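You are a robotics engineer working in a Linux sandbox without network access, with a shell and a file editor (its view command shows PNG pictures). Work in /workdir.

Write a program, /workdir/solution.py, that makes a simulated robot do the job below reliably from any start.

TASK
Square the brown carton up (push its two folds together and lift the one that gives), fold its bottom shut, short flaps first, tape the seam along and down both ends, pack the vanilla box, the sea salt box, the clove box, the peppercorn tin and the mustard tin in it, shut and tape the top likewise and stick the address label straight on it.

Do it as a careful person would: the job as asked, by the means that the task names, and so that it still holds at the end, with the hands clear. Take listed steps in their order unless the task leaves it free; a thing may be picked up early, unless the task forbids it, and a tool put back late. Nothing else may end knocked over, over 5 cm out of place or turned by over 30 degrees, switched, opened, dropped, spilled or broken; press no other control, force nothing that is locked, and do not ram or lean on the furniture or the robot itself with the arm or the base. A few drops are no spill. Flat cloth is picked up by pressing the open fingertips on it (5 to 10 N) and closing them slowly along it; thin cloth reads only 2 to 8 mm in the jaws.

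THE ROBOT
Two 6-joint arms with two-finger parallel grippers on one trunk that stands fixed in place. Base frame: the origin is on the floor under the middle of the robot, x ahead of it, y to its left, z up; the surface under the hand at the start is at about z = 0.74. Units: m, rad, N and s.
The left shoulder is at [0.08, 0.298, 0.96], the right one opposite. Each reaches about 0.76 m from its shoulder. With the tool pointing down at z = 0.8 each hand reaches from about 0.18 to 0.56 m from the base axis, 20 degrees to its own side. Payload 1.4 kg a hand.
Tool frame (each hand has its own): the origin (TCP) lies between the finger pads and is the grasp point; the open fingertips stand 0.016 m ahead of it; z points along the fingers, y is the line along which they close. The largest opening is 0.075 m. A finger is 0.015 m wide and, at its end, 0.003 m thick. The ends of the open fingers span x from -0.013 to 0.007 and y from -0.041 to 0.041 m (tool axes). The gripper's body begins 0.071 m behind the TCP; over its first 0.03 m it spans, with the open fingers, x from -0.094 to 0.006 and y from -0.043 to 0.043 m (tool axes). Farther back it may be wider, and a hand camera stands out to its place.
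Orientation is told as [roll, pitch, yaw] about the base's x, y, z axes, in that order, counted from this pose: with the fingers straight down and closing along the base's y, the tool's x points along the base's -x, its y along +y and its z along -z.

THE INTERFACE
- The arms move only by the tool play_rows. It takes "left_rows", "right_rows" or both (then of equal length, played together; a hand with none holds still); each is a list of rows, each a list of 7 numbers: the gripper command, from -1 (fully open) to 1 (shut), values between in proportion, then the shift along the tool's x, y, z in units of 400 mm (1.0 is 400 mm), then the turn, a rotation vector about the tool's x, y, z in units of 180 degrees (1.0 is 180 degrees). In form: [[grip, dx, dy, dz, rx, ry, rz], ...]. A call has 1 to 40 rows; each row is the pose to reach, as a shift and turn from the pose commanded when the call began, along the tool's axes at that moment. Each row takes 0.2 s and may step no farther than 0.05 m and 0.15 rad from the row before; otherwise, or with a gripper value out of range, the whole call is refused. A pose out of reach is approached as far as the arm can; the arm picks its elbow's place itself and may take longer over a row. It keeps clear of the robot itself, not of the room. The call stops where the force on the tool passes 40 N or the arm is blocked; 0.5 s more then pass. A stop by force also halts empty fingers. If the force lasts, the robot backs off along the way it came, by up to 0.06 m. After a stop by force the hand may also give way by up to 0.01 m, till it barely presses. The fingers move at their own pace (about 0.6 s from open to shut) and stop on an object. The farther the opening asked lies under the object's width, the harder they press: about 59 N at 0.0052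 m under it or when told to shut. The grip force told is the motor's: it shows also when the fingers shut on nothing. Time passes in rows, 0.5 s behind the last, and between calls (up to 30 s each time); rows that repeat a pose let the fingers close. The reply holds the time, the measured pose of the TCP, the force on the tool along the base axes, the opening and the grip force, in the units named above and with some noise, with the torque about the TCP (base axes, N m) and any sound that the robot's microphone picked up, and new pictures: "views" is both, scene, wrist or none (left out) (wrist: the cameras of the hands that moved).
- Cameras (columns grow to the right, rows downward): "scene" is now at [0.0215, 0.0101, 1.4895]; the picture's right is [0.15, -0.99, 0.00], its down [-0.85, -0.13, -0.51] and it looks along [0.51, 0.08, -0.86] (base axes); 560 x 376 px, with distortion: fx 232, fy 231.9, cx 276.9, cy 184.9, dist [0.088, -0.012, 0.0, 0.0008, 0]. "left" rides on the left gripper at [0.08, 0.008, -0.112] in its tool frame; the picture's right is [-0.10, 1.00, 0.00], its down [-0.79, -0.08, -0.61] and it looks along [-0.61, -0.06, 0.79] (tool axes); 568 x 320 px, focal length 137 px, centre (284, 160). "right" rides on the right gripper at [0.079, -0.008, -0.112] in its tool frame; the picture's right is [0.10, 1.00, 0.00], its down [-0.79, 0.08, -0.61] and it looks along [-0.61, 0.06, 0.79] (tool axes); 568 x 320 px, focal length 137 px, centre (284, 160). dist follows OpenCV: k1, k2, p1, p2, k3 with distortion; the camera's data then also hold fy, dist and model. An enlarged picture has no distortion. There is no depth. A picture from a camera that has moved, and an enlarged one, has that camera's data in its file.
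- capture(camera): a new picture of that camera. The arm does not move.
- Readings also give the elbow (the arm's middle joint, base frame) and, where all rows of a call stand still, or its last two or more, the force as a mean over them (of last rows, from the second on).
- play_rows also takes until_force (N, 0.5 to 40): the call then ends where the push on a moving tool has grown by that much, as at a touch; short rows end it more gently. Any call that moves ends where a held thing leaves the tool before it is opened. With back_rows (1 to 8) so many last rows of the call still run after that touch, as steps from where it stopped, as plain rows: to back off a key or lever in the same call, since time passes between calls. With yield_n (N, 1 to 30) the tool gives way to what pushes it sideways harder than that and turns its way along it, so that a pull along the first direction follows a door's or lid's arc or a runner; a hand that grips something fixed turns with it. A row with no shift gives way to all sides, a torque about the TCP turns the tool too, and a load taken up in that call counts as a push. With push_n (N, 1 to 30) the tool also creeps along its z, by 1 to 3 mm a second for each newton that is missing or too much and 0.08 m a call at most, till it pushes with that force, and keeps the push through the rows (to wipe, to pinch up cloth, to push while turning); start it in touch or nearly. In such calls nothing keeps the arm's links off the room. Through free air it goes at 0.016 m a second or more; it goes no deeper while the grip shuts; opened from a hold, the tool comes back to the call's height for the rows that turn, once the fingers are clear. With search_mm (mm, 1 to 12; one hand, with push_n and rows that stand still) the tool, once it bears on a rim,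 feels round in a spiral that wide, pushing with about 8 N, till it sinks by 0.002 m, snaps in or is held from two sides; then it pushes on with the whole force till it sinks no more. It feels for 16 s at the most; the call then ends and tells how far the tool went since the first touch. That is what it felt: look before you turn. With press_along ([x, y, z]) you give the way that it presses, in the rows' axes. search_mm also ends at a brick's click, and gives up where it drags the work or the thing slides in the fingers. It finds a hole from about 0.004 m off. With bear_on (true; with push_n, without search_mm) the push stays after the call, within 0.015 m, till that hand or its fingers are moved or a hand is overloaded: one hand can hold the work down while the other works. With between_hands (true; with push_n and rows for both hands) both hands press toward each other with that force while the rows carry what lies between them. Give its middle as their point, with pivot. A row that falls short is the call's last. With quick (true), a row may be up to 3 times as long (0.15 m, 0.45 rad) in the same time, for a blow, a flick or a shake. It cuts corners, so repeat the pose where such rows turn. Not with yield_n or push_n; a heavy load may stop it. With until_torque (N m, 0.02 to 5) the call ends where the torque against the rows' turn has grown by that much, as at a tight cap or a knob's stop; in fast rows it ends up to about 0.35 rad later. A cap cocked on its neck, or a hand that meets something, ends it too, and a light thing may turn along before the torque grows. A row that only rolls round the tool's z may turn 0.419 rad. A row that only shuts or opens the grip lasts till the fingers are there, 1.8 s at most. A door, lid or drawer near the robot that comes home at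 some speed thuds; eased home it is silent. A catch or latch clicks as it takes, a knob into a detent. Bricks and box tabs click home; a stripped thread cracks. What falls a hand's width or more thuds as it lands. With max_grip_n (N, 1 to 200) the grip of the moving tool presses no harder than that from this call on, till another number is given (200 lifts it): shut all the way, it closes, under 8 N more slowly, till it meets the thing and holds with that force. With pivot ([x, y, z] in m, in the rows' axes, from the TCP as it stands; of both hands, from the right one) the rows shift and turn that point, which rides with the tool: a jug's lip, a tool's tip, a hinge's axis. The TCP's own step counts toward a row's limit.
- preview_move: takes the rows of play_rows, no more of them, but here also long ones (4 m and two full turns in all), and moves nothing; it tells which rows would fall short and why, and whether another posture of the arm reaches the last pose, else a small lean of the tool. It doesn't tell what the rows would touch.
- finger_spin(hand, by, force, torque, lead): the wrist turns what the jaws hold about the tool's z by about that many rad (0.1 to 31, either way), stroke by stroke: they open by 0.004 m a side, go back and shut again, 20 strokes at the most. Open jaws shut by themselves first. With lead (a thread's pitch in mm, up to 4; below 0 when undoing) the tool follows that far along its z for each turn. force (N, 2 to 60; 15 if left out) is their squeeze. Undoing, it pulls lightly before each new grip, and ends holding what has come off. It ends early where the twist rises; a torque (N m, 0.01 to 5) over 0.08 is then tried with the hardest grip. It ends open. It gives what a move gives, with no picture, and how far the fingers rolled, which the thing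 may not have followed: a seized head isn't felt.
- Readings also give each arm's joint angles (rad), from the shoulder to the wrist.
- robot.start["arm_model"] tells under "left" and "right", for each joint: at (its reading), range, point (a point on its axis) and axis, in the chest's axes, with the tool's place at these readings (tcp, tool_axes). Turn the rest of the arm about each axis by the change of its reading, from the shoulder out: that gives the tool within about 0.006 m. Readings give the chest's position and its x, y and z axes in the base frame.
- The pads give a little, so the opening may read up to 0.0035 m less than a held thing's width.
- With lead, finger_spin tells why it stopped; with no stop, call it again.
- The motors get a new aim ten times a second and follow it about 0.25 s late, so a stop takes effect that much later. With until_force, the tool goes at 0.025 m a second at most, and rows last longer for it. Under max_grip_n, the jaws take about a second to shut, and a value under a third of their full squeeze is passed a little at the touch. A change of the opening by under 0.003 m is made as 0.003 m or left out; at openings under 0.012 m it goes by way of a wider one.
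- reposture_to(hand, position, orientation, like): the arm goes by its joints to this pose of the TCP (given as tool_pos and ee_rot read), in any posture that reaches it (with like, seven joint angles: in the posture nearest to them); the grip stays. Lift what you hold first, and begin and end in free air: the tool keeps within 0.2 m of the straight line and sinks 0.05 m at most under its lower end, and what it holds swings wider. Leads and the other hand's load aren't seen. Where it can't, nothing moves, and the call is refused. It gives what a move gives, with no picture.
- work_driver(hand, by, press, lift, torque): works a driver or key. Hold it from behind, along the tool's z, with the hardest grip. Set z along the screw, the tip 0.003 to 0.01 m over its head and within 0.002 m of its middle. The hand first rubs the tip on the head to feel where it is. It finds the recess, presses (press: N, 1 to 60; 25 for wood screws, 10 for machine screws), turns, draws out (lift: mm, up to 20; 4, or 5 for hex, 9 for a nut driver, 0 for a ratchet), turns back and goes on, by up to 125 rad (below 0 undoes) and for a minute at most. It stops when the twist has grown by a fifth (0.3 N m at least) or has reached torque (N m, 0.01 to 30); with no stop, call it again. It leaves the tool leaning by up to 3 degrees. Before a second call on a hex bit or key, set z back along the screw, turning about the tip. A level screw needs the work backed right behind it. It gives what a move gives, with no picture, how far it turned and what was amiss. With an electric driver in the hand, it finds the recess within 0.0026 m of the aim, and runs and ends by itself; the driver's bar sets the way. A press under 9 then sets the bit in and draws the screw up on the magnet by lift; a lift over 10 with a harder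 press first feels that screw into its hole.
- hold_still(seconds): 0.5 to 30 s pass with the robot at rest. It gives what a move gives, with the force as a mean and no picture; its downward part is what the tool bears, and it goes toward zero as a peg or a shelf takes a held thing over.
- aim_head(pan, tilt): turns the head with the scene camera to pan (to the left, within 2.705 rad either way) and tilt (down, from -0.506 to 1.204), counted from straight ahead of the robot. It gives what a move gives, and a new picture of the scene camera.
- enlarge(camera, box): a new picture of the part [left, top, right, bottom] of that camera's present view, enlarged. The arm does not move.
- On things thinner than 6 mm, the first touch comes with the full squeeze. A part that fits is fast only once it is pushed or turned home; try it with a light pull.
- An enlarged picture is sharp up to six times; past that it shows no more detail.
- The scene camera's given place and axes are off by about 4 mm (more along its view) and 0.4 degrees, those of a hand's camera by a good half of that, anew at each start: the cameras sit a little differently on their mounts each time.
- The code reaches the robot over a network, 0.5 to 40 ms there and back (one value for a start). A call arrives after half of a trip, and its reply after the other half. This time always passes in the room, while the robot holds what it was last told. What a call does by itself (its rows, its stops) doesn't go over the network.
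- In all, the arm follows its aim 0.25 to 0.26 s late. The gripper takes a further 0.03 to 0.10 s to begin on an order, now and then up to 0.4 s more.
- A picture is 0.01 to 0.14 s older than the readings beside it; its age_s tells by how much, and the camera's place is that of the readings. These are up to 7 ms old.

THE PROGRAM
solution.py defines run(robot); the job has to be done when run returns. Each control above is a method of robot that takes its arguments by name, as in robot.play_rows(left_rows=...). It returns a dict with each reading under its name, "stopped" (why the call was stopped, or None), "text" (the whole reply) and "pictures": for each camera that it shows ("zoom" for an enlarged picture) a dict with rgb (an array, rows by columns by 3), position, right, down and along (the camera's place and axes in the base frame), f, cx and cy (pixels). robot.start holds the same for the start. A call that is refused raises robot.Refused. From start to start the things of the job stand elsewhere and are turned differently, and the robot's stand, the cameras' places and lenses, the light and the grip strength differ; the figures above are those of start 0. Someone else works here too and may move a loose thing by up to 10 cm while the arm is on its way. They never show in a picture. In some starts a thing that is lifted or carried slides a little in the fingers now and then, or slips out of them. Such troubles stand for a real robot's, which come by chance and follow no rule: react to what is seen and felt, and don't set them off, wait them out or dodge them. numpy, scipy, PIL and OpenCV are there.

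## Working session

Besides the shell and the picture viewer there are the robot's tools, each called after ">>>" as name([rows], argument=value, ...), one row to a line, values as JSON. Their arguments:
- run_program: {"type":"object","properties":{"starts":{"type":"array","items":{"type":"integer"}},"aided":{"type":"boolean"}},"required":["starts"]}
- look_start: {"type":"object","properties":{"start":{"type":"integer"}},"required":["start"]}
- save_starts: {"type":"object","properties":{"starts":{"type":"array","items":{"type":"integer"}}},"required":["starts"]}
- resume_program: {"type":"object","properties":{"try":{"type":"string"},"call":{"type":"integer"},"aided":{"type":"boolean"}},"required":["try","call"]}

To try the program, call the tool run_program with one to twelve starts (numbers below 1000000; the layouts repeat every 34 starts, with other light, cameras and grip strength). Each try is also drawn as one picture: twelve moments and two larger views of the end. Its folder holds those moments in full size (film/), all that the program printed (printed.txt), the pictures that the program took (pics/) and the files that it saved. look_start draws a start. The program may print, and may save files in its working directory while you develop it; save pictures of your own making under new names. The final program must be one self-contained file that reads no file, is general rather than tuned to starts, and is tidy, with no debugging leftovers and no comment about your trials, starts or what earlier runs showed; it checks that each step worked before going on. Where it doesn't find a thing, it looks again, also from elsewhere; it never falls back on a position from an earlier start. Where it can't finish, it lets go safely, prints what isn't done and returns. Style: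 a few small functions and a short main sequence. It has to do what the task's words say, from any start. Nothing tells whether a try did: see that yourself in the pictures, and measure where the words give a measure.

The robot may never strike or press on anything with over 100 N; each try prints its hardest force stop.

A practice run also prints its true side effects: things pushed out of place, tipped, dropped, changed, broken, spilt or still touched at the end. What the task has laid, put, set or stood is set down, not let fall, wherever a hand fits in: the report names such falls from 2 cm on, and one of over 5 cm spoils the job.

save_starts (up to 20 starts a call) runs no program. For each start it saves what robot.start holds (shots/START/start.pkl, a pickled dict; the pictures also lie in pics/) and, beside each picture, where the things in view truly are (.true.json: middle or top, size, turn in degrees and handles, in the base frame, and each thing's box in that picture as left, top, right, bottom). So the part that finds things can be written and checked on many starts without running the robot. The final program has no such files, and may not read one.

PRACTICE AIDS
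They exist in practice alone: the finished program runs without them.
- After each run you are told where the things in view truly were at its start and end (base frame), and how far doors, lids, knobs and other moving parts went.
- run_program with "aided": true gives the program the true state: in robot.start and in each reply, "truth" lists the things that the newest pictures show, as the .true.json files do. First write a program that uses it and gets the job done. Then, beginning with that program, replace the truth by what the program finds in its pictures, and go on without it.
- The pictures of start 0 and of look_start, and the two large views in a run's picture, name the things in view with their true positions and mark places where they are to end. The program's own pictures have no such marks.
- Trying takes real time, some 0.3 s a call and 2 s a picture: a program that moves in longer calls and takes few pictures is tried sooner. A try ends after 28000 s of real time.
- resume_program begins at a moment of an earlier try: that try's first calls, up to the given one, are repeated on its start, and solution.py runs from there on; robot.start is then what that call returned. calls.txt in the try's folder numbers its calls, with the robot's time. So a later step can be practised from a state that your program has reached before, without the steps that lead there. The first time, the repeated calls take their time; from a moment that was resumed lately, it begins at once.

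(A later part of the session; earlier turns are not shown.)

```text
truly, parts that move: brown carton right wall turns from 90 (shut) to 0 (open) degrees: 2 at the start, 2 to 92.5 on the way, 88.4 at the end; brown carton right bottom flap turns from 90 (shut) to 0 (open) degrees: -0 at the start, -0 to 153.7 on the way, 89.7 at the end; brown carton back wall turns from 90 (shut) to 0 (open) degrees: 178 at the start, 45 to 178 on the way, 91.6 at the end; brown carton back top flap turns from 90 (shut) to 0 (open) degrees: 0 at the start, -4.1 to 90.3 on the way, 90.1 at the end; brown carton back bottom flap turns from 90 (shut) to 0 (open) degrees: 0 at the start, 0 to 90.4 on the way, 90 at the end; brown carton left top flap turns from 90 (shut) to 0 (open) degrees: 0 at the start, -49.4 to 131.9 on the way, 89.8 at the end; brown carton left wall turns from 90 (shut) to 0 (open) degrees: 2 at the start, 2 to 135 on the way, 88.4 at the end; brown carton front top flap turns from 90 (shut) to 0 (open) degrees: 0 at the start, 0 to 90.3 on the way, 90.1 at the end
#558 1326s END cpu 119 TRUE[ 0.471 -0.005  0.792] y80.3 up+z tilt0 sh91.6 bot ?,90,?,? top 90,90,90,?

start 78: the program ran to its end; ended at 1083 s after 619 calls; force stops 0; side effects: none; picture: runs/066_start78/film.png
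truly, at the start (base frame, m): vanilla box middle [0.218, 0.292, 0.753], turned -88.0 degrees; brown carton inside top [0.395, 0.127, 0.818], turned -96.0 degrees; sea salt box middle [0.538, 0.361, 0.76], turned -83.0 degrees; clove box middle [0.442, 0.386, 0.758], turned 74.0 degrees; peppercorn tin middle [0.301, 0.286, 0.76], turned -102.0 degrees; mustard tin middle [0.357, 0.48, 0.76], turned -48.0 degrees; address label middle [0.4, -0.203, 0.815], turned -97.0 degrees; brown carton back bottom flap middle [0.336, -0.018, 0.751], turned to 0.0 degrees (shut 90.0, open 0.0); brown carton back wall middle [0.424, -0.027, 0.751], turned to 178.0 degrees (shut 90.0, open 0.0); brown carton front bottom flap middle [0.351, 0.131, 0.742], turned to 0.0 degrees (shut 90.0, open 0.0); brown carton left bottom flap middle [0.357, 0.161, 0.748], turned to 0.0 degrees (shut 90.0, open 0.0); brown carton left wall middle [0.442, 0.152, 0.748], turned to 2.0 degrees (shut 90.0, open 0.0); label feeder middle [0.426, -0.206, 0.777], turned -97.0 degrees; brown carton back top flap middle [0.513, -0.035, 0.751], turned to 0.0 degrees (shut 90.0, open 0.0); brown carton left top flap middle [0.527, 0.144, 0.748], turned to 0.0 degrees (shut 90.0, open 0.0)
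truly, at the end (base frame, m): brown carton middle [0.38, 0.236, 0.742], turned -79.0 degrees; vanilla box middle [0.57, 0.397, 0.753], turned -160.0 degrees; brown carton inside top [0.336, 0.227, 0.818], turned -79.0 degrees; sea salt box middle [0.474, 0.5, 0.76], turned -161.0 degrees; clove box middle [0.352, 0.577, 0.758], turned 40.0 degrees; peppercorn tin middle [0.452, 0.579, 0.76], turned -20.0 degrees; mustard tin middle [0.357, 0.48, 0.76], turned -48.0 degrees; address label middle [0.4, -0.203, 0.815], turned -97.0 degrees; brown carton left bottom flap middle [0.291, 0.249, 0.748], turned to 0.0 degrees (shut 90.0, open 0.0); label feeder middle [0.426, -0.206, 0.777], turned -97.0 degrees; brown carton left wall middle [0.374, 0.265, 0.748], turned to 2.0 degrees (shut 90.0, open 0.0); brown carton front bottom flap middle [0.293, 0.219, 0.742], turned to 0.0 degrees (shut 90.0, open 0.0); red tape gun middle [0.452, -0.383, 0.769], turned -6.0 degrees; brown carton left top flap middle [0.458, 0.281, 0.748], turned to 0.0 degrees (shut 90.0, open 0.0); brown carton front top flap middle [0.467, 0.253, 0.742], turned to 0.1 degrees (shut 90.0, open 0.0); brown carton back bottom flap middle [0.322, 0.071, 0.751], turned to 0.0 degrees (shut 90.0, open 0.0)
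truly, parts that move: brown carton back bottom flap turns from 90 (shut) to 0 (open) degrees: 0 at the start, 0 to 0 on the way, 0 at the end; brown carton back wall turns from 90 (shut) to 0 (open) degrees: 178 at the start, 178 to 178 on the way, 178 at the end; brown carton front bottom flap turns from 90 (shut) to 0 (open) degrees: 0 at the start, 0 to 0.1 on the way, 0 at the end; brown carton left bottom flap turns from 90 (shut) to 0 (open) degrees: 0 at the start, 0 to 0 on the way, 0 at the end; brown carton left wall turns from 90 (shut) to 0 (open) degrees: 2 at the start, 2 to 2 on the way, 2 at the end; brown carton back top flap turns from 90 (shut) to 0 (open) degrees: 0 at the start, 0 to 0 on the way, 0 at the end; brown carton left top flap turns from 90 (shut) to 0 (open) degrees: 0 at the start, 0 to 0 on the way, 0 at the end; brown carton front top flap turns from 90 (shut) to 0 (open) degrees: 0 at the start, 0 to 0.1 on the way, 0.1 at the end
#182 376s Trying again: the flat carton does not slide into place
#290 552s Trying again: the flat carton does not slide into place
#398 727s Trying again: the flat carton does not slide into place
#506 902s Trying again: the flat carton does not slide into place
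#614 1076s Stopped: the flat carton does not slide into place. Not done: squaring the carton, shutting its bottom, taping its bottom, packing it, shutting its top, taping its top, putting the tape gun back, sticking the label on.
#619 1083s END cpu 119 TRUE[0.38  0.236 0.819] y11.0 up+y tilt0 sh178.0 bot 0,0,0,? top 0,0,?,?

start 93: the program ran to its end; ended at 1366 s after 577 calls; force stops 0; side effects: none; picture: runs/066_start93/film.png
truly, at the start (base frame, m): vanilla box middle [0.516, 0.166, 0.753], turned 146.0 degrees; brown carton inside top [0.402, -0.013, 0.818], turned -115.0 degrees; sea salt box middle [0.351, 0.184, 0.76], turned -138.0 degrees; clove box middle [0.597, -0.143, 0.758], turned 2.0 degrees; peppercorn tin middle [0.28, 0.309, 0.76], turned -80.0 degrees; mustard tin middle [0.55, 0.378, 0.76], turned -64.0 degrees; address label middle [0.606, -0.342, 0.815], turned -89.0 degrees; brown carton left bottom flap middle [0.378, 0.032, 0.748], turned to 0.0 degrees (shut 90.0, open 0.0); brown carton front bottom flap middle [0.362, 0.006, 0.742], turned to 0.0 degrees (shut 90.0, open 0.0); brown carton left wall middle [0.455, -0.004, 0.748], turned to 2.0 degrees (shut 90.0, open 0.0); red tape gun middle [0.479, -0.54, 0.769], turned 12.0 degrees; brown carton left top flap middle [0.532, -0.04, 0.748], turned to 0.0 degrees (shut 90.0, open 0.0); brown carton right wall middle [0.366, -0.195, 0.744], turned to 2.0 degrees (shut 90.0, open 0.0); brown carton front top flap middle [0.523, -0.069, 0.742], turned to 0.0 degrees (shut 90.0, open 0.0); brown carton back bottom flap middle [0.299, -0.13, 0.751], turned to 0.0 degrees (shut 90.0, open 0.0); brown carton right bottom flap middle [0.289, -0.159, 0.744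], turned to -0.0 degrees (shut 90.0, open 0.0)
truly, at the end (base frame, m): brown carton middle [0.502, 0.064, 0.792], turned -9.0 degrees; vanilla box middle [0.458, 0.039, 0.76], turned 170.0 degrees; brown carton inside top [0.489, -0.012, 0.748], turned -9.0 degrees; sea salt box middle [0.436, -0.027, 0.767], turned 171.0 degrees; clove box middle [0.561, 0.014, 0.765], turned 169.0 degrees; peppercorn tin middle [0.552, -0.055, 0.767], turned -6.0 degrees; mustard tin middle [0.5, -0.033, 0.765], turned -27.0 degrees; address label middle [0.502, -0.045, 0.845], turned -100.0 degrees; brown carton back top flap middle [0.489, -0.051, 0.843], turned to 90.1 degrees (shut 90.0, open 0.0); red tape gun middle [0.476, -0.54, 0.769], turned 12.0 degrees; brown carton back wall middle [0.483, -0.089, 0.792], turned to 92.3 degrees (shut 90.0, open 0.0); brown carton left top flap middle [0.425, 0.0, 0.839], turned to 89.9 degrees (shut 90.0, open 0.0); brown carton front top flap middle [0.496, 0.026, 0.843], turned to 90.2 degrees (shut 90.0, open 0.0); brown carton left wall middle [0.387, 0.004, 0.792], turned to 87.7 degrees (shut 90.0, open 0.0); label feeder middle [0.631, -0.341, 0.777], turned -89.0 degrees; brown carton right top flap middle [0.56, -0.025, 0.839], turned to 89.9 degrees (shut 90.0, open 0.0)
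truly, parts that move: brown carton left bottom flap turns from 90 (shut) to 0 (open) degrees: 0 at the start, 0 to 153.5 on the way, 89.7 at the end; brown carton front bottom flap turns from 90 (shut) to 0 (open) degrees: 0 at the start, 0 to 90.4 on the way, 90 at the end; brown carton left wall turns from 90 (shut) to 0 (open) degrees: 2 at the start, 2 to 135 on the way, 87.7 at the end; brown carton left top flap turns from 90 (shut) to 0 (open) degrees: 0 at the start, -53.4 to 132 on the way, 89.9 at the end; brown carton right wall turns from 90 (shut) to 0 (open) degrees: 2 at the start, 2 to 92.5 on the way, 87.7 at the end; brown carton front top flap turns from 90 (shut) to 0 (open) degrees: 0 at the start, 0 to 90.3 on the way, 90.2 at the end; brown carton back bottom flap turns from 90 (shut) to 0 (open) degrees: 0 at the start, 0 to 90.4 on the way, 90 at the end; brown carton right bottom flap turns from 90 (shut) to 0 (open) degrees: -0 at the start, -0 to 153.1 on the way, 89.7 at the end
#356 893s Trying again: the hand did not get the peppercorn tin
#577 1366s END cpu 134 TRUE[ 0.49  -0.012  0.792] y80.8 up+z tilt0 sh92.3 bot ?,?,?,? top 90,90,90,90

start 105: the program ran to its end; ended at 1517 s after 637 calls; force stops 0; side effects: none; picture: runs/066_start105/film.png
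truly, at the start (base frame, m): brown carton middle [0.368, -0.005, 0.742], turned -76.0 degrees; vanilla box middle [0.581, 0.259, 0.753], turned 52.0 degrees; brown carton inside top [0.324, -0.015, 0.818], turned -76.0 degrees; sea salt box middle [0.327, 0.289, 0.76], turned 107.0 degrees; clove box middle [0.423, 0.207, 0.758], turned 8.0 degrees; peppercorn tin middle [0.309, 0.194, 0.76], turned -67.0 degrees; mustard tin middle [0.425, 0.351, 0.76], turned 87.0 degrees; address label middle [0.462, -0.317, 0.815], turned -74.0 degrees; brown carton back bottom flap middle [0.317, -0.171, 0.751], turned to 0.0 degrees (shut 90.0, open 0.0); brown carton back wall middle [0.403, -0.151, 0.751], turned to 178.0 degrees (shut 90.0, open 0.0); brown carton front bottom flap middle [0.281, -0.026, 0.742], turned to 0.0 degrees (shut 90.0, open 0.0); brown carton left bottom flap middle [0.278, 0.005, 0.748], turned to 0.0 degrees (shut 90.0, open 0.0); brown carton left wall middle [0.361, 0.024, 0.748], turned to 2.0 degrees (shut 90.0, open 0.0); brown carton back top flap middle [0.489, -0.13, 0.751], turned to 0.0 degrees (shut 90.0, open 0.0); brown carton front top flap middle [0.454, 0.016, 0.742], turned to 0.0 degrees (shut 90.0, open 0.0); brown carton left top flap middle [0.443, 0.044, 0.748], turned to 0.0 degrees (shut 90.0, open 0.0)
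truly, at the end (base frame, m): brown carton middle [0.51, 0.087, 0.792], turned -9.0 degrees; vanilla box middle [0.473, 0.062, 0.76], turned -9.0 degrees; brown carton inside top [0.498, 0.011, 0.748], turned -9.0 degrees; sea salt box middle [0.441, -0.002, 0.767], turned -9.0 degrees; clove box middle [0.566, 0.035, 0.765], turned -11.0 degrees; peppercorn tin middle [0.562, -0.032, 0.767], turned -2.0 degrees; mustard tin middle [0.505, -0.007, 0.765], turned 153.0 degrees; address label middle [0.511, -0.016, 0.845], turned -99.0 degrees; label feeder middle [0.486, -0.31, 0.777], turned -74.0 degrees; red tape gun middle [0.466, -0.476, 0.769], turned 15.0 degrees; brown carton left top flap middle [0.433, 0.023, 0.839], turned to 89.9 degrees (shut 90.0, open 0.0); brown carton front top flap middle [0.504, 0.049, 0.843], turned to 90.2 degrees (shut 90.0, open 0.0); brown carton left wall middle [0.395, 0.027, 0.792], turned to 87.6 degrees (shut 90.0, open 0.0); brown carton back wall middle [0.492, -0.065, 0.792], turned to 92.4 degrees (shut 90.0, open 0.0); brown carton back top flap middle [0.498, -0.028, 0.843], turned to 90.1 degrees (shut 90.0, open 0.0); brown carton left bottom flap middle [0.433, 0.023, 0.745], turned to 89.7 degrees (shut 90.0, open 0.0)
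truly, parts that move: brown carton back bottom flap turns from 90 (shut) to 0 (open) degrees: 0 at the start, 0 to 90.4 on the way, 90 at the end; brown carton back wall turns from 90 (shut) to 0 (open) degrees: 178 at the start, 45 to 178 on the way, 92.4 at the end; brown carton front bottom flap turns from 90 (shut) to 0 (open) degrees: 0 at the start, 0 to 90.4 on the way, 90 at the end; brown carton left bottom flap turns from 90 (shut) to 0 (open) degrees: 0 at the start, 0 to 153.7 on the way, 89.7 at the end; brown carton left wall turns from 90 (shut) to 0 (open) degrees: 2 at the start, 2 to 135 on the way, 87.6 at the end; brown carton back top flap turns from 90 (shut) to 0 (open) degrees: 0 at the start, -9.8 to 90.3 on the way, 90.1 at the end; brown carton front top flap turns from 90 (shut) to 0 (open) degrees: 0 at the start, -11.2 to 90.3 on the way, 90.2 at the end; brown carton left top flap turns from 90 (shut) to 0 (open) degrees: 0 at the start, -48.7 to 132 on the way, 89.9 at the end
#313 815s Trying again: the hand did not get the vanilla box
#399 1018s FORCED JAM
#424 1074s Trying again: the short flaps caught on the long ones
#501 1254s Trying again: the long flaps sprang open
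#637 1517s END cpu 139 TRUE[0.498 0.011 0.792] y81.0 up+z tilt0 sh92.4 bot ?,90,?,? top 90,90,90,?

start 70: the program ran to its end; ended at 1343 s after 577 calls; force stops 1, the hardest at 40 N; side effects: pc label is still touched; picture: runs/066_start70/film.png
truly, at the start (base frame, m): brown carton middle [0.46, 0.045, 0.742], turned -85.0 degrees; vanilla box middle [0.485, 0.244, 0.753], turned -90.0 degrees; brown carton inside top [0.415, 0.041, 0.818], turned -85.0 degrees; sea salt box middle [0.586, 0.288, 0.76], turned -109.0 degrees; clove box middle [0.622, 0.393, 0.758], turned 25.0 degrees; peppercorn tin middle [0.607, 0.178, 0.76], turned 97.0 degrees; mustard tin middle [0.399, 0.292, 0.76], turned 102.0 degrees; address label middle [0.683, -0.312, 0.815], turned -75.0 degrees; brown carton front bottom flap middle [0.371, 0.038, 0.742], turned to 0.0 degrees (shut 90.0, open 0.0); brown carton back bottom flap middle [0.383, -0.112, 0.751], turned to 0.0 degrees (shut 90.0, open 0.0); brown carton left bottom flap middle [0.373, 0.068, 0.748], turned to 0.0 degrees (shut 90.0, open 0.0); brown carton back wall middle [0.472, -0.105, 0.751], turned to 178.0 degrees (shut 90.0, open 0.0); brown carton left wall middle [0.457, 0.075, 0.748], turned to 2.0 degrees (shut 90.0, open 0.0); brown carton left top flap middle [0.542, 0.082, 0.748], turned to 0.0 degrees (shut 90.0, open 0.0); brown carton back top flap middle [0.56, -0.097, 0.751], turned to 0.0 degrees (shut 90.0, open 0.0)
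truly, at the end (base frame, m): brown carton middle [0.498, 0.068, 0.792], turned -9.0 degrees; address label middle [0.362, -0.299, 1.0], turned -165.0 degrees; brown carton back top flap middle [0.484, -0.046, 0.843], turned to 90.0 degrees (shut 90.0, open 0.0); brown carton back wall middle [0.478, -0.084, 0.792], turned to 91.8 degrees (shut 90.0, open 0.0); brown carton left top flap middle [0.421, 0.004, 0.839], turned to 89.8 degrees (shut 90.0, open 0.0); brown carton front top flap middle [0.492, 0.031, 0.843], turned to 90.1 degrees (shut 90.0, open 0.0); brown carton left wall middle [0.383, 0.009, 0.792], turned to 88.2 degrees (shut 90.0, open 0.0)
truly, parts that move: brown carton front bottom flap turns from 90 (shut) to 0 (open) degrees: 0 at the start, 0 to 90.5 on the way, 90 at the end; brown carton back bottom flap turns from 90 (shut) to 0 (open) degrees: 0 at the start, 0 to 90.4 on the way, 90 at the end; brown carton left bottom flap turns from 90 (shut) to 0 (open) degrees: 0 at the start, 0 to 153.2 on the way, 89.7 at the end; brown carton back wall turns from 90 (shut) to 0 (open) degrees: 178 at the start, 45 to 178 on the way, 91.8 at the end; brown carton left wall turns from 90 (shut) to 0 (open) degrees: 2 at the start, 2 to 135 on the way, 88.2 at the end; brown carton left top flap turns from 90 (shut) to 0 (open) degrees: 0 at the start, -49.6 to 132 on the way, 89.8 at the end; brown carton back top flap turns from 90 (shut) to 0 (open) degrees: 0 at the start, -5.9 to 90.3 on the way, 90 at the end; brown carton front top flap turns from 90 (shut) to 0 (open) degrees: 0 at the start, -0.7 to 90.3 on the way, 90.1 at the end
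#302 783s Trying again: the clove box is not where it was
#508 1236s STOP stopped in row 4 (right hand): the force on the tool passed its limit at 40 N (the readings are from after the stop); the commanded pose is now the me
#508 1236s Trying again: stopped in row 4 (right hand): the force on the tool passed its limit at 40 N (the readings are from after the stop); the commanded pose is now the measured one
#524 1260s Trying again: cannot find the address label
#540 1284s Trying again: cannot find the address label
#556 1309s Trying again: cannot find the address label
#572 1334s Stopped: cannot find the address label. Not done: sticking the label on.
#577 1343s END cpu 128 TRUE[ 0.486 -0.007  0.792] y80.8 up+z tilt0 sh91.8 bot 90,90,90,? top 90,90,90,?

start 75: the program ran to its end; ended at 1319 s after 553 calls; force stops 0; side effects: none; picture: runs/066_start75/film.png
truly, at the start (base frame, m): brown carton middle [0.393, -0.087, 0.742], turned -17.0 degrees; vanilla box middle [0.556, 0.184, 0.753], turned 14.0 degrees; brown carton inside top [0.38, -0.129, 0.818], turned -17.0 degrees; sea salt box middle [0.439, 0.26, 0.76], turned 97.0 degrees; clove box middle [0.376, 0.369, 0.758], turned 5.0 degrees; peppercorn tin middle [0.255, 0.151, 0.76], turned -137.0 degrees; mustard tin middle [0.288, 0.351, 0.76], turned -136.0 degrees; address label middle [0.587, -0.355, 0.815], turned -103.0 degrees; brown carton left wall middle [0.364, -0.078, 0.748], turned to 2.0 degrees (shut 90.0, open 0.0); brown carton left bottom flap middle [0.339, -0.159, 0.748], turned to 0.0 degrees (shut 90.0, open 0.0); brown carton front bottom flap middle [0.367, -0.172, 0.742], turned to 0.0 degrees (shut 90.0, open 0.0); brown carton left top flap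 middle [0.388, 0.003, 0.748], turned to 0.0 degrees (shut 90.0, open 0.0); brown carton front top flap middle [0.418, -0.002, 0.742], turned to 0.0 degrees (shut 90.0, open 0.0); brown carton back wall middle [0.536, -0.13, 0.751], turned to 178.0 degrees (shut 90.0, open 0.0); brown carton back bottom flap middle [0.51, -0.215, 0.751], turned to 0.0 degrees (shut 90.0, open 0.0); brown carton back top flap middle [0.562, -0.045, 0.751], turned to 0.0 degrees (shut 90.0, open 0.0)
truly, at the end (base frame, m): brown carton middle [0.512, 0.083, 0.792], turned -9.0 degrees; vanilla box middle [0.474, 0.054, 0.76], turned -8.0 degrees; brown carton inside top [0.5, 0.008, 0.748], turned -9.0 degrees; sea salt box middle [0.449, -0.005, 0.767], turned -10.0 degrees; clove box middle [0.576, 0.033, 0.765], turned -9.0 degrees; peppercorn tin middle [0.566, -0.039, 0.767], turned -156.0 degrees; mustard tin middle [0.512, -0.014, 0.765], turned 138.0 degrees; address label middle [0.515, -0.023, 0.845], turned -100.0 degrees; brown carton left top flap middle [0.435, 0.02, 0.839], turned to 89.7 degrees (shut 90.0, open 0.0); brown carton front top flap middle [0.506, 0.046, 0.843], turned to 89.9 degrees (shut 90.0, open 0.0); brown carton left wall middle [0.397, 0.024, 0.792], turned to 87.5 degrees (shut 90.0, open 0.0); red tape gun middle [0.487, -0.528, 0.769], turned 6.0 degrees; brown carton back top flap middle [0.5, -0.032, 0.843], turned to 90.0 degrees (shut 90.0, open 0.0); brown carton back wall middle [0.493, -0.069, 0.792], turned to 92.5 degrees (shut 90.0, open 0.0); label feeder middle [0.612, -0.361, 0.777], turned -103.0 degrees; brown carton left bottom flap middle [0.435, 0.02, 0.745], turned to 89.7 degrees (shut 90.0, open 0.0)
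truly, parts that move: brown carton left wall turns from 90 (shut) to 0 (open) degrees: 2 at the start, 2 to 135 on the way, 87.5 at the end; brown carton left bottom flap turns from 90 (shut) to 0 (open) degrees: 0 at the start, 0 to 152.9 on the way, 89.7 at the end; brown carton front bottom flap turns from 90 (shut) to 0 (open) degrees: 0 at the start, 0 to 90.4 on the way, 90 at the end; brown carton left top flap turns from 90 (shut) to 0 (open) degrees: 0 at the start, -52.4 to 131.5 on the way, 89.7 at the end; brown carton front top flap turns from 90 (shut) to 0 (open) degrees: 0 at the start, -0.5 to 90.3 on the way, 89.9 at the end; brown carton back wall turns from 90 (shut) to 0 (open) degrees: 178 at the start, 45 to 178 on the way, 92.5 at the end; brown carton back bottom flap turns from 90 (shut) to 0 (open) degrees: 0 at the start, 0 to 90.4 on the way, 90 at the end; brown carton back top flap turns from 90 (shut) to 0 (open) degrees: 0 at the start, -3.3 to 90.3 on the way, 90 at the end
#553 1319s END cpu 113 TRUE[0.5   0.007 0.792] y80.6 up+z tilt0 sh92.5 bot ?,90,?,? top 90,90,90,?

start 96: the program ran to its end; ended at 1451 s after 614 calls; force stops 0; side effects: none; picture: runs/066_start96/film.png
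truly, at the start (base frame, m): vanilla box middle [0.694, 0.38, 0.753], turned 156.0 degrees; brown carton inside top [0.448, 0.118, 0.818], turned -122.0 degrees; sea salt box middle [0.496, 0.382, 0.76], turned 61.0 degrees; clove box middle [0.574, 0.267, 0.758], turned -140.0 degrees; peppercorn tin middle [0.383, 0.298, 0.76], turned -60.0 degrees; mustard tin middle [0.373, 0.396, 0.76], turned -81.0 degrees; address label middle [0.586, -0.212, 0.815], turned -98.0 degrees; brown carton back bottom flap middle [0.331, 0.014, 0.751], turned to 0.0 degrees (shut 90.0, open 0.0); brown carton right bottom flap middle [0.319, -0.014, 0.744], turned to -0.0 degrees (shut 90.0, open 0.0); brown carton back wall middle [0.407, -0.033, 0.751], turned to 178.0 degrees (shut 90.0, open 0.0); brown carton front bottom flap middle [0.41, 0.141, 0.742], turned to 0.0 degrees (shut 90.0, open 0.0); brown carton back top flap middle [0.483, -0.08, 0.751], turned to 0.0 degrees (shut 90.0, open 0.0); brown carton left bottom flap middle [0.429, 0.165, 0.748], turned to 0.0 degrees (shut 90.0, open 0.0); brown carton left wall middle [0.502, 0.12, 0.748], turned to 2.0 degrees (shut 90.0, open 0.0); brown carton left top flap middle [0.574, 0.075, 0.748], turned to 0.0 degrees (shut 90.0, open 0.0); label feeder middle [0.612, -0.216, 0.777], turned -98.0 degrees
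truly, at the end (base frame, m): brown carton middle [0.476, 0.061, 0.792], turned -9.0 degrees; vanilla box middle [0.443, 0.036, 0.76], turned 169.0 degrees; brown carton inside top [0.463, -0.015, 0.748], turned -9.0 degrees; sea salt box middle [0.399, -0.028, 0.767], turned -12.0 degrees; clove box middle [0.537, 0.007, 0.765], turned 170.0 degrees; peppercorn tin middle [0.52, -0.059, 0.767], turned -86.0 degrees; mustard tin middle [0.469, -0.029, 0.765], turned -101.0 degrees; address label middle [0.476, -0.046, 0.845], turned -100.0 degrees; brown carton back top flap middle [0.462, -0.054, 0.843], turned to 90.1 degrees (shut 90.0, open 0.0); brown carton back wall middle [0.456, -0.091, 0.792], turned to 91.8 degrees (shut 90.0, open 0.0); red tape gun middle [0.531, -0.386, 0.769], turned 18.0 degrees; brown carton left top flap middle [0.398, -0.003, 0.839], turned to 89.8 degrees (shut 90.0, open 0.0); brown carton front top flap middle [0.47, 0.023, 0.843], turned to 90.0 degrees (shut 90.0, open 0.0); brown carton left wall middle [0.36, 0.002, 0.792], turned to 88.2 degrees (shut 90.0, open 0.0); brown carton right top flap middle [0.533, -0.027, 0.839], turned to 89.8 degrees (shut 90.0, open 0.0); label feeder middle [0.612, -0.216, 0.777], turned -98.0 degrees
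truly, parts that move: brown carton back bottom flap turns from 90 (shut) to 0 (open) degrees: 0 at the start, 0 to 90.4 on the way, 90 at the end; brown carton right bottom flap turns from 90 (shut) to 0 (open) degrees: -0 at the start, -0 to 152.4 on the way, 89.7 at the end; brown carton back wall turns from 90 (shut) to 0 (open) degrees: 178 at the start, 45 to 178 on the way, 91.8 at the end; brown carton front bottom flap turns from 90 (shut) to 0 (open) degrees: 0 at the start, 0 to 90.5 on the way, 90 at the end; brown carton back top flap turns from 90 (shut) to 0 (open) degrees: 0 at the start, -3.6 to 90.3 on the way, 90.1 at the end; brown carton left bottom flap turns from 90 (shut) to 0 (open) degrees: 0 at the start, 0 to 153.2 on the way, 89.7 at the end; brown carton left wall turns from 90 (shut) to 0 (open) degrees: 2 at the start, 2 to 135 on the way, 88.2 at the end; brown carton left top flap turns from 90 (shut) to 0 (open) degrees: 0 at the start, -53.2 to 131.4 on the way, 89.8 at the end
#57 137s STOP stopped in row 7 (left hand): the held thing left the tool; the commanded pose is now the measured one
#57 137s Trying again: stopped in row 7 (left hand): the held thing left the tool; the commanded pose is now the measured one
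#253 649s Trying again: the tape does not cover the seam
#614 1451s END cpu 124 TRUE[ 0.463 -0.015  0.792] y80.8 up+z tilt0 sh91.8 bot ?,?,?,? top 90,90,90,90
```

```bash
cd /workdir; grep -n "sight\|seek\|pick\|shift" runs/066_start94/log.txt | tail -32 | cut -c1-200; echo; grep "carton \[\|slide " runs/066_start78/log.txt | head -12 | cut -c1-200; echo; awk '/label_carton/,0' runs/066_start70/log.txt | head -30 | cut -c1-260; grep -A3 "^#50[5-8] " runs/066_start70/moves.txt | cut -c1-200 | head
```

```text
187:   #321 819s sight True sea (-6,3,1) met0.91
188:   #324 826s end pick TRUE[0.419 0.002 0.793] y-2.8 up+z tilt0 sh92.5 bot ?,90,?,? top 0,-29,1,-29
195:  #333 845s pick clove box/left .
196:   #336 850s sight True clov(-7,2,-1) met0.77
197:   #339 856s end pick TRUE[0.407 0.006 0.792] y-3.0 up+z tilt0 sh92.5 bot 90,90,90,? top ?,-28,1,-29
204:  #348 874s pick peppercorn tin/left .
205:   #351 887s sight True pepp(-4,2,0) met0.69
206:   #354 894s end pick TRUE[0.407 0.006 0.792] y-2.9 up+z tilt0 sh92.5 bot 90,90,90,? top 0,-28,?,-29
213:  #363 917s pick mustard tin/left .
214:   #366 931s sight False must(-7,-2,0) met0.31
215:   #366 931s FAILED pick the mustard tin is not where it was
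216:   #366 931s end pick TRUE[0.407 0.006 0.793] y-2.8 up+z tilt0 sh92.5 bot ?,90,?,? top 0,-28,1,-29
222: #374 942s seek must(-8,-2,0)
225:  #377 946s pick mustard tin/left .
226:   #380 960s sight False must(-8,-2,0) met0.29
227:   #380 960s FAILED pick the mustard tin is not where it was
228:   #380 960s end pick TRUE[0.407 0.006 0.793] y-2.8 up+z tilt0 sh92.5 bot 90,90,?,? top 0,-28,1,-29
234: #387 969s seek must(-8,-2,0)
237:  #390 974s pick mustard tin/left .
238:   #393 987s sight False must(-8,-2,0) met0.26
239:   #393 987s FAILED pick the mustard tin is not where it was
240:   #393 987s end pick TRUE[0.407 0.006 0.793] y-2.8 up+z tilt0 sh92.5 bot 90,90,?,? top 0,-28,1,-29
246: #401 998s seek must(-8,-2,0)
249:  #404 1002s pick mustard tin/left .
250:   #407 1016s sight False must(-8,-2,0) met0.26
251:   #407 1016s FAILED pick the mustard tin is not where it was
252:   #407 1016s end pick TRUE[0.407 0.006 0.793] y-2.8 up+z tilt0 sh92.5 bot 90,90,?,? top 0,-28,1,-29
258: #414 1026s seek must(-8,-2,0)
261:  #417 1030s pick mustard tin/left .
262:   #420 1044s sight False must(-8,-2,0) met0.36
263:   #420 1044s FAILED pick the mustard tin is not where it was
264:   #420 1044s end pick TRUE[0.407 0.006 0.793] y-2.8 up+z tilt0 sh92.5 bot 90,90,?,? top 0,-28,1,-29

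  #80 207s carton [ 0.44   0.124 -5.71 ] sh177.5 high [ 0.  0. -0.  0.] met0.96  TRUE[0.439 0.123 0.819] y-5.7 up+y tilt0 sh178.0 bot 0,0,0,? top 0,0,?,?
   #81 207s carton [ 0.441  0.124 -5.686] sh177.6 high [ 0.  0. -0.  0.] met0.96  TRUE[0.439 0.123 0.819] y-5.7 up+y tilt0 sh178.0 bot 0,0,0,? top 0,0,?,?
   #81 207s slide .
    #91 224s end slide TRUE[0.385 0.23  0.819] y10.5 up+y tilt0 sh178.0 bot 0,0,0,? top 0,0,0,?
   #94 231s carton [ 0.387  0.231 10.34 ] sh177.5 high [ 0.  0. -0.  0.] met0.96  TRUE[0.385 0.23  0.819] y10.4 up+y tilt0 sh178.0 bot 0,0,0,? top 0,0,?,?
   #94 231s slide .
    #104 246s end slide TRUE[0.379 0.233 0.819] y12.4 up+y tilt0 sh178.0 bot 0,0,0,? top 0,0,0,?
   #107 252s carton [ 0.381  0.234 12.256] sh177.5 high [ 0.  0. -0.  0.] met0.97  TRUE[0.379 0.233 0.819] y12.3 up+y tilt0 sh178.0 bot 0,0,0,? top 0,0,?,?
   #107 252s slide .
    #117 268s end slide TRUE[0.38  0.234 0.819] y11.8 up+y tilt0 sh178.0 bot 0,0,0,? top 0,0,0,?
   #120 274s carton [ 0.382  0.235 11.554] sh177.5 high [ 0.  0. -0.  0.] met0.96  TRUE[0.38  0.234 0.819] y11.7 up+y tilt0 sh178.0 bot 0,0,0,? top 0,0,?,?
   #120 274s slide .

#491 1205s label_carton
 #491 1205s steer [ 0.481 -0.007 82.   ]
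  #493 1208s carton [ 0.48  -0.007 59.203] sh91.1 high [90. 90. 90. 90.] met0.84  TRUE[ 0.481 -0.007  0.792] y59.4 up+z tilt0 sh91.8 bot ?,90,90,? top 90,90,90,90
  #493 1208s spin [ 0.481 -0.007 82.   ] .
   #499 1221s end spin TRUE[ 0.486 -0.007  0.792] y80.8 up+z tilt0 sh91.8 bot 90,?,90,? top 90,90,90,90
  #502 1227s carton [ 0.487 -0.007 80.433] sh91.7 high [90. 90. 90. 90.] met0.85  TRUE[ 0.486 -0.007  0.792] y80.8 up+z tilt0 sh91.8 bot ?,90,90,? top 90,90,90,90
  #502 1227s end steer TRUE[ 0.486 -0.007  0.792] y80.8 up+z tilt0 sh91.8 bot ?,90,90,? top 90,90,90,90
 #502 1227s fetch_label address label .
  #502 1227s take_label address label 0
   #505 1232s find_label (array([11.985, -1.609, -5.063]), array([-0.   ,  0.   ,  0.067]), array([ 0.69 , -0.308,  0.81 ])) ([0.683, -0.312, 0.815], -75.0, 0)
   #508 1236s STOP stopped in row 4 (right hand): the force on the tool passed its limit at 40 N (the readings are from after the stop); the commanded pose is now the me
   #508 1236s FAILED take_label stopped in row 4 (right hand): the force on the tool passed its limit at 40 N (the readings are from after the stop); the commanded pose is now the measured one
   #508 1236s end take_label TRUE[ 0.486 -0.007  0.792] y80.6 up+z tilt0 sh91.8 bot ?,?,90,90 top ?,?,90,90
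  #508 1236s FAILED fetch_label stopped in row 4 (right hand): the force on the tool passed its limit at 40 N (the readings are from after the stop); the commanded pose is now the measured one
  #508 1236s end fetch_label TRUE[ 0.486 -0.007  0.792] y80.6 up+z tilt0 sh91.8 bot ?,?,90,90 top ?,?,90,90
 #508 1236s Trying again: stopped in row 4 (right hand): the force on the tool passed its limit at 40 N (the readings are from after the stop); the commanded pose is now the measured one
 #508 1236s let_go False
  #513 1243s end let_go TRUE[ 0.486 -0.007  0.792] y80.8 up+z tilt0 sh91.8 bot ?,90,90,? top 90,90,90,90
 #524 1260s Trying again: cannot find the address label
 #524 1260s let_go False
  #529 1268s end let_go TRUE[ 0.486 -0.007  0.792] y80.8 up+z tilt0 sh91.8 bot 90,90,90,? top 90,90,90,?
 #540 1284s Trying again: cannot find the address label
 #540 1284s let_go False
  #545 1292s end let_go TRUE[ 0.486 -0.007  0.792] y80.8 up+z tilt0 sh91.8 bot 90,90,90,? top 90,90,90,?
 #556 1309s Trying again: cannot find the address label
 #556 1309s let_go False
  #561 1317s end let_go TRUE[ 0.486 -0.007  0.792] y80.8 up+z tilt0 sh91.8 bot 90,90,90,? top 90,90,90,?
 #572 1334s FAILED label_carton cannot find the address label
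 #572 1334s end label_carton 
#572 1334s Stopped: cannot find the address label. Not done: sticking the label on.
#506 1234s 6 rows L[0.318 0.314 1.05 ] e[-2  4 10] w0 R[ 0.643 -0.319  0.81 ] e[-1  1  1] w40 F[1 0 2] F[-2  0  2] TRUE[ 0.486 -0.007  0.792] y80.6 up+z tilt0 sh91.8 bot ?,?,90,90 top ?,?,90,90
#507 1234s 2 rows L[0.318 0.314 1.049] e[-2  4  9] w0 R[ 0.645 -0.319  0.809] e[1 0 0] w40 F[ 1 -1  1] F[-2  0  2] TRUE[ 0.486 -0.007  0.792] y80.6 up+z tilt0 sh91.8 bot ?,?,90,90 top ?,?,90,90
#509 1237s 1 rows L[0.316 0.319 1.059] e[-2  6  9] w0 R[ 0.65  -0.321  0.825] e[ 0 -1  0] w0 F[-1  0 -2] F[-3  1  0] TRUE[ 0.486 -0.007  0.792] y80.6 up+z tilt0 sh91.8 bot ?,?,90,90 top ?,?,90,90
#510 1238s 1 rows L[0.317 0.331 1.07 ] e[0 6 8] w0 R[ 0.65  -0.321  0.825] e[ 0 -1  0] w0 F[-2 -3 -3] F[-3  1  2] TRUE[ 0.486 -0.007  0.792] y80.6 up+z tilt0 sh91.8 bot ?,?,90,90 top ?,?,90,90
#511 1239s 1 rows L[0.318 0.331 1.07 ] e[0 6 8] w0 R[ 0.65  -0.336  0.834] e[ 1 -4 -3] w0 F[-1 -1 -3] F[-1  0 -1] TRUE[ 0.486 -0.007  0.792] y80.6 up+z tilt0 sh91.8 bot ?,?,90,90 top ?,?,90,90
```

```bash
cd /workdir && cat src/c_sight.py; cat vis.py | tail -5; cat far.py
```

```text
# ---------------------------------------------------------------- pictures

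GRAIN = 0.004
CLOSING_IN = (0.012, 0.008, 0.005, 0.004, 0.004)


def prism(box):
    """A box as a solid: the corners of its lower and of its upper face."""
    corners = np.array([[[i, j, k] for i, j in ((-1, -1), (1, -1), (1, 1), (-1, 1))] for k in (-1, 1)])
    return box[:3] + (corners * box[3:6]) @ box[6:].reshape(3, 3).T


def drum(box):
    """The upright cylinder in a box, as a solid."""
    ring = apply(rz(np.arange(0, 360, 15)), X * 1.006)
    return box[:3] + (np.array([ring - Z, ring + Z]) * box[3:6]) @ box[6:].reshape(3, 3).T


def edges(solids):
    parts = [(np.stack([s, np.roll(s, 1, 1)], 2).reshape(-1, 2, 3), np.swapaxes(s, 0, 1)) for s in solids]
    return np.concatenate([part for pair in parts for part in pair])


def fill(shape, outlines):
    """A mask of the convex hulls of some sets of pixels."""
    mask = np.zeros(shape, np.uint8)
    for points in outlines:
        points = np.clip(points[np.isfinite(points).all(1)], -1e4, 1e4)
        if len(points):
            cv2.fillConvexPoly(mask, cv2.convexHull(np.round(16 * points - 8).astype(np.int32)), 1, shift=4)
    return mask


def ramp(values, low, high):
    return np.clip((values - low) / (high - low), 0, 1)


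class View:
    """A picture, its camera, and which of its pixels may be trusted."""

    def __init__(self, picture, balance=1.0):
        self.rgb = (picture['rgb'] / balance / 255).astype(np.float32)
        self.place = np.array(picture['position'], float)
        self.axes = Rotation.from_matrix(np.column_stack([picture[k] for k in ('right', 'down', 'along')])).as_matrix()
        self.focal = vec(picture['f'], picture.get('fy', picture['f']))
        self.middle = vec(picture['cx'], picture['cy'])
        self.lens = np.zeros(5) if picture.get('dist') is None else picture['dist']
        self.free = np.ones(self.rgb.shape[:2], np.float32)

    def moved(self, error):
        """The same picture, with its camera shifted and turned in its own axes."""
        view = copy.copy(self)
        view.place = self.place + self.axes @ error[:3]
        view.axes = self.axes @ Rotation.from_rotvec(error[3:]).as_matrix()
        return view

    def carried(self, before, after):
        """The same picture, with its camera carried along from one pose (place, axes) to another."""
        view, R = copy.copy(self), after[1] @ before[1].T
        view.place, view.axes = after[0] + R @ (self.place - before[0]), R @ self.axes
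        return view

    def project(self, points):
        x, y, z = np.moveaxis((points - self.place) @ self.axes, -1, 0)
        z = np.where(z > 0.01, z, np.nan)
        x, y, (k1, k2, p1, p2, k3) = x / z, y / z, self.lens
        r = x * x + y * y
        gain = 1 + r * (k1 + r * (k2 + r * k3))
        bent = [x * gain + 2 * p1 * x * y + p2 * (r + 2 * x * x), y * gain + p1 * (r + 2 * y * y) + 2 * p2 * x * y]
        return self.middle + self.focal * np.stack(bent, -1)

    def scale(self, points):
        """Pixels to a metre at these points."""
        return self.focal[0] / np.abs((points - self.place) @ self.axes[:, 2])

    @staticmethod
    def sample(image, pixels):
        at = np.nan_to_num(pixels.reshape(-1, 2), nan=-9.0) - 0.5
        return ndimage.map_coordinates(image, at.T[::-1], float, order=1).reshape(pixels.shape[:-1])

    def paint(self, solids, fine=1):
        return fill(np.multiply(self.free.shape, fine), [fine * self.project(s.reshape(-1, 3)) for s in solids])

    def without(self, solids, margin=2):
        """The same picture, with these solids and some pixels round them not to be trusted."""
        view = copy.copy(self)
        view.free = self.free * (1 - cv2.dilate(self.paint(solids), np.ones((2 * margin + 1,) * 2, np.uint8)))
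        return view

    def behind(self, centres, radii):
        """The same picture, with what these spheres hide not to be trusted."""
        view = copy.copy(self)
        view.free = self.free.copy()
        for pixel, radius in zip(self.project(centres), radii * self.scale(centres)):
            if np.abs(pixel).max() < 1e4:
                cv2.circle(view.free, pixel.astype(int).tolist(), int(radius + 1), 0, -1)
        return view

    def colour(self, hue, span, least, most=2.0):
        """How much each pixel has a hue within span degrees, and a saturation from least to most."""
        h, s, v = cv2.split(cv2.cvtColor(cv2.GaussianBlur(self.rgb, (0, 0), 0.6), cv2.COLOR_RGB2HSV))
        s = s * v / (v + 0.02)
        return ramp(np.abs(wrap(h - hue)), 1.3 * span, 0.8 * span) * ramp(s, 0.6 * least, 1.4 * least) * ramp(s, most + 0.1, most)

    def closed(self, image, point, size):
        """An image without the print and gaps that are smaller than size at this point."""
        width = 2 * int(min(size * self.scale(point), 30) / 2) + 1
        return cv2.morphologyEx(image, cv2.MORPH_CLOSE, cv2.getStructuringElement(cv2.MORPH_ELLIPSE, (width, width)))

    def contrast(self, image, solids):
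        """How much more of an image lies on some solids than round them."""
        inside = self.paint(solids)
        within, around = ((image * self.free * k).sum() / max((self.free * k).sum(), 1) for k in (inside, cv2.dilate(inside, np.ones((9, 9), np.uint8)) - inside))
        return within - around

    def rim(self, solids):
        """Points on the outline of solids, as edge numbers and places along them, with the outward directions."""
        ends = self.project(edges(solids))
        run = np.nan_to_num(ends[:, 1] - ends[:, 0])
        counts = np.minimum(np.linalg.norm(run, axis=1) / 3 + 0.7, 150).astype(int)
        index = np.repeat(np.arange(len(ends)), counts)
        along = np.concatenate([(np.arange(n) + 0.5) / max(n, 1) for n in counts])[:, None]
        pixels, normals = ends[index, 0] + along * run[index], unit(run[index, ::-1] * vec(1, -1))
        mask = self.paint(solids, 4)
        ahead, behind = (self.sample(mask, 4 * (pixels + step * normals)) > 0.5 for step in (0.5, -0.5))
        normals[ahead] *= -1
        keep = (ahead != behind) & (self.sample(mask, 4 * (pixels + 3 * normals)) < 0.5) & (self.sample(self.free, pixels) > 0.99)
        return index[keep], along[keep], normals[keep]

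    def seek(self, image, pixels, normals, reach):
        """Where, within reach along the normals, the image falls most steeply, and by how much."""
        steps = np.linspace(-1.5, 1.5, 49)
        line = pixels[:, None] + (reach[:, None] * steps)[..., None] * normals[:, None]
        values, free = self.sample(image, line), self.sample(self.free, line)
        fall = ndimage.correlate1d(values, vec(1, 2, 3, 3, 3, 0, -3, -3, -3, -2, -1) / 12, axis=1)
        fall = np.where(ndimage.minimum_filter1d(free, 11, axis=1) > 0.99, fall, 0)
        best = 8 + (fall * (1 - 0.3 * steps ** 2))[:, 8:-8].argmax(1)
        a, b, c = (fall[np.arange(len(best)), best + k] for k in (-1, 0, 1))
        return reach * (steps[best] + np.clip((a - c) / np.minimum(2 * (a - 2 * b + c), -1e-9), -1, 1) / 16), b


def match(model, images, guess, spread, reaches, start=None):
    """Adjust the numbers of a model until its outlines lie on the edges of some images.

    model(numbers) gives a view and a list of solids for each image. The search narrows through
    reaches (m). Returns the numbers and, for each image, the part of the outline that met an edge."""
    def outline(numbers, rims):
        points = []
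        for (view, solids), (index, along, _) in zip(model(numbers), rims):
            ends = edges(solids)[index]
            points.append(ends[:, 0] + along * (ends[:, 1] - ends[:, 0]))
            yield view, points[-1], view.project(points[-1])

    state = np.zeros(len(guess)) if start is None else (start - guess) / spread
    for reach in reaches:
        numbers = guess + spread * state
        rims = [view.rim(solids) for view, solids in model(numbers)]
        found = []
        for (view, points, pixels), image, (_, _, normals) in zip(outline(numbers, rims), images, rims):
            span = np.clip(reach * view.scale(points), 2, 60)
            offset, fall = view.seek(image, pixels, normals, span)
            strength = ramp(fall / max(np.percentile(np.append(fall, 0), 75), 0.05), 0.25, 0.7)
            found.append((pixels, normals, offset, span, strength))
        pixels, normals, offset, span, strength = map(np.concatenate, zip(*found))
        shifted = [np.concatenate([p for _, _, p in outline(numbers + 0.01 * step, rims)]) for step in np.diag(spread)]
        slope = np.nan_to_num(((np.array(shifted) - pixels) * normals).sum(-1).T / 0.01)
        step = np.zeros(len(guess))
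        for tolerance in (0.6, 0.4, 0.25, 0.2, 0.2):
            weight = strength / (1 + ((offset - slope @ step) / (tolerance * span)) ** 2) / (0.5 * span) ** 2
            step = np.linalg.solve(slope.T @ (weight[:, None] * slope) + np.eye(len(guess)), slope.T @ (weight * offset) - state)
        state = state + step
    met = [(s * (np.abs(o) < 0.6 * r)).sum() / max(len(s), 12) for _, _, o, r, s in found]
    return guess + spread * state, np.array(met)


def ground(low, high):
    """A grid of points on the plane of the table; x runs down the rows."""
    xs, ys = (np.arange(a, b, GRAIN) + GRAIN / 2 for a, b in zip(low, high))
    return np.stack(np.meshgrid(xs, ys, [TABLE], indexing='ij'), -1)[:, :, 0]


def search(view, image, shape, yaws, low, high, count=1, border=0.012):
    """The places (x, y, yaw) between two corners where a shape best covers what stands out in an image, with scores."""
    def shadows(place):
        corners = [s.reshape(-1, 3) - view.place for s in shape(place)]
        return [(view.place + c * (TABLE - view.place[2]) / c[:, 2:])[:, 1::-1] - place[1::-1] for c in corners]

    reach = np.abs(np.vstack(shadows(vec(*high, yaws[0])))).max() + 0.05
    points = ground(low - reach, high + reach)
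    pixels = view.project(points)
    free = view.sample(view.free, pixels).astype(np.float32)
    plan = view.sample(image, pixels).astype(np.float32) * free
    scores = []
    for yaw in yaws:
        outlines = shadows(vec(*(low + high) / 2, yaw))
        half = int((np.abs(np.vstack(outlines)).max() + border) / GRAIN) + 1
        inside = fill((2 * half + 1,) * 2, [s / GRAIN + half + 0.5 for s in outlines])
        ring = cv2.dilate(inside, np.ones((3, 3), np.uint8), iterations=round(border / GRAIN)) - inside
        within, around, seen = (cv2.filter2D(a, -1, k / np.float32(k.sum()), borderType=cv2.BORDER_CONSTANT)
                                for a, k in ((plan, inside), (plan, ring), (free, ring)))
        scores.append(within - around / np.maximum(seen, 0.3))
    places, turns = points[..., :2].reshape(-1, 2), np.argmax(scores, 0).ravel()
    score = np.where(((places > low) & (places < high)).all(1), np.max(scores, 0).ravel(), -9)
    for _ in range(count):
        best = score.argmax()
        yield vec(*places[best], yaws[turns[best]]), score[best]
        score[np.linalg.norm(places - places[best], axis=1) < 0.06] = -9


def table_corners(view):
    """The near right and the far left corner of the table: its first long straight edges seen from the middle."""
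    points = ground(vec(0.15, -0.85), vec(1.0, 0.85))
    plan = np.stack([view.sample(view.rgb[..., k], view.project(points)) for k in range(3)], -1)
    plan = np.log(ndimage.gaussian_filter(plan, (0.7, 0.7, 0)) + 0.05)
    xs, ys = points[:, 0, 0], points[0, :, 1]
    across = np.median(np.abs(np.gradient(plan, axis=0)).sum(-1)[:, np.abs(ys) < 0.45], 1)
    along = np.median(np.abs(np.gradient(plan, axis=1)).sum(-1)[xs > 0.35], 0)
    near = xs[(across > 0.07 + 1.5 * np.median(across)) & (xs < 0.42)].max(initial=0.19)
    sides = ys[(along > 0.07 + 1.5 * np.median(along)) & (np.abs(ys) > 0.4)]
    return vec(near, sides[sides < 0].max(initial=-0.8)), vec(0.9, sides[sides > 0].min(initial=0.8))


def colour_cast(view):
    """The colour of the light, from the darker half of the grey table."""
    pixels = view.project(ground(vec(0.35, -0.4), vec(0.9, 0.4))[::5, ::5]).reshape(-1, 2)
    colours = np.stack([view.sample(view.rgb[..., k], pixels) for k in range(3)], -1) + 0.01
    colours = colours[colours.max(1) <= np.median(colours.max(1))]
    return np.median(colours / colours.mean(1, keepdims=True), 0)
    return d
def log(*a,**k): pass
def keep(*a): pass
def load(run,start,n):
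    b=DEV['b']=thaw(Null(),folder(run,start),n); return b
import sys,glob,cv2,numpy as np
ims=[]
for f in sorted(glob.glob('runs/%s_start*/far_*.png'%sys.argv[1])):
    im=cv2.resize(cv2.imread(f),(330,186),interpolation=cv2.INTER_AREA); cv2.putText(im,f[14:-4],(3,14),0,.5,(0,255,255)); ims.append(im)
ims+=[0*ims[0]]*(-len(ims)%5)
cv2.imwrite('pics/a.png',np.vstack([np.hstack(ims[i:i+5]) for i in range(0,len(ims),5)]))
```

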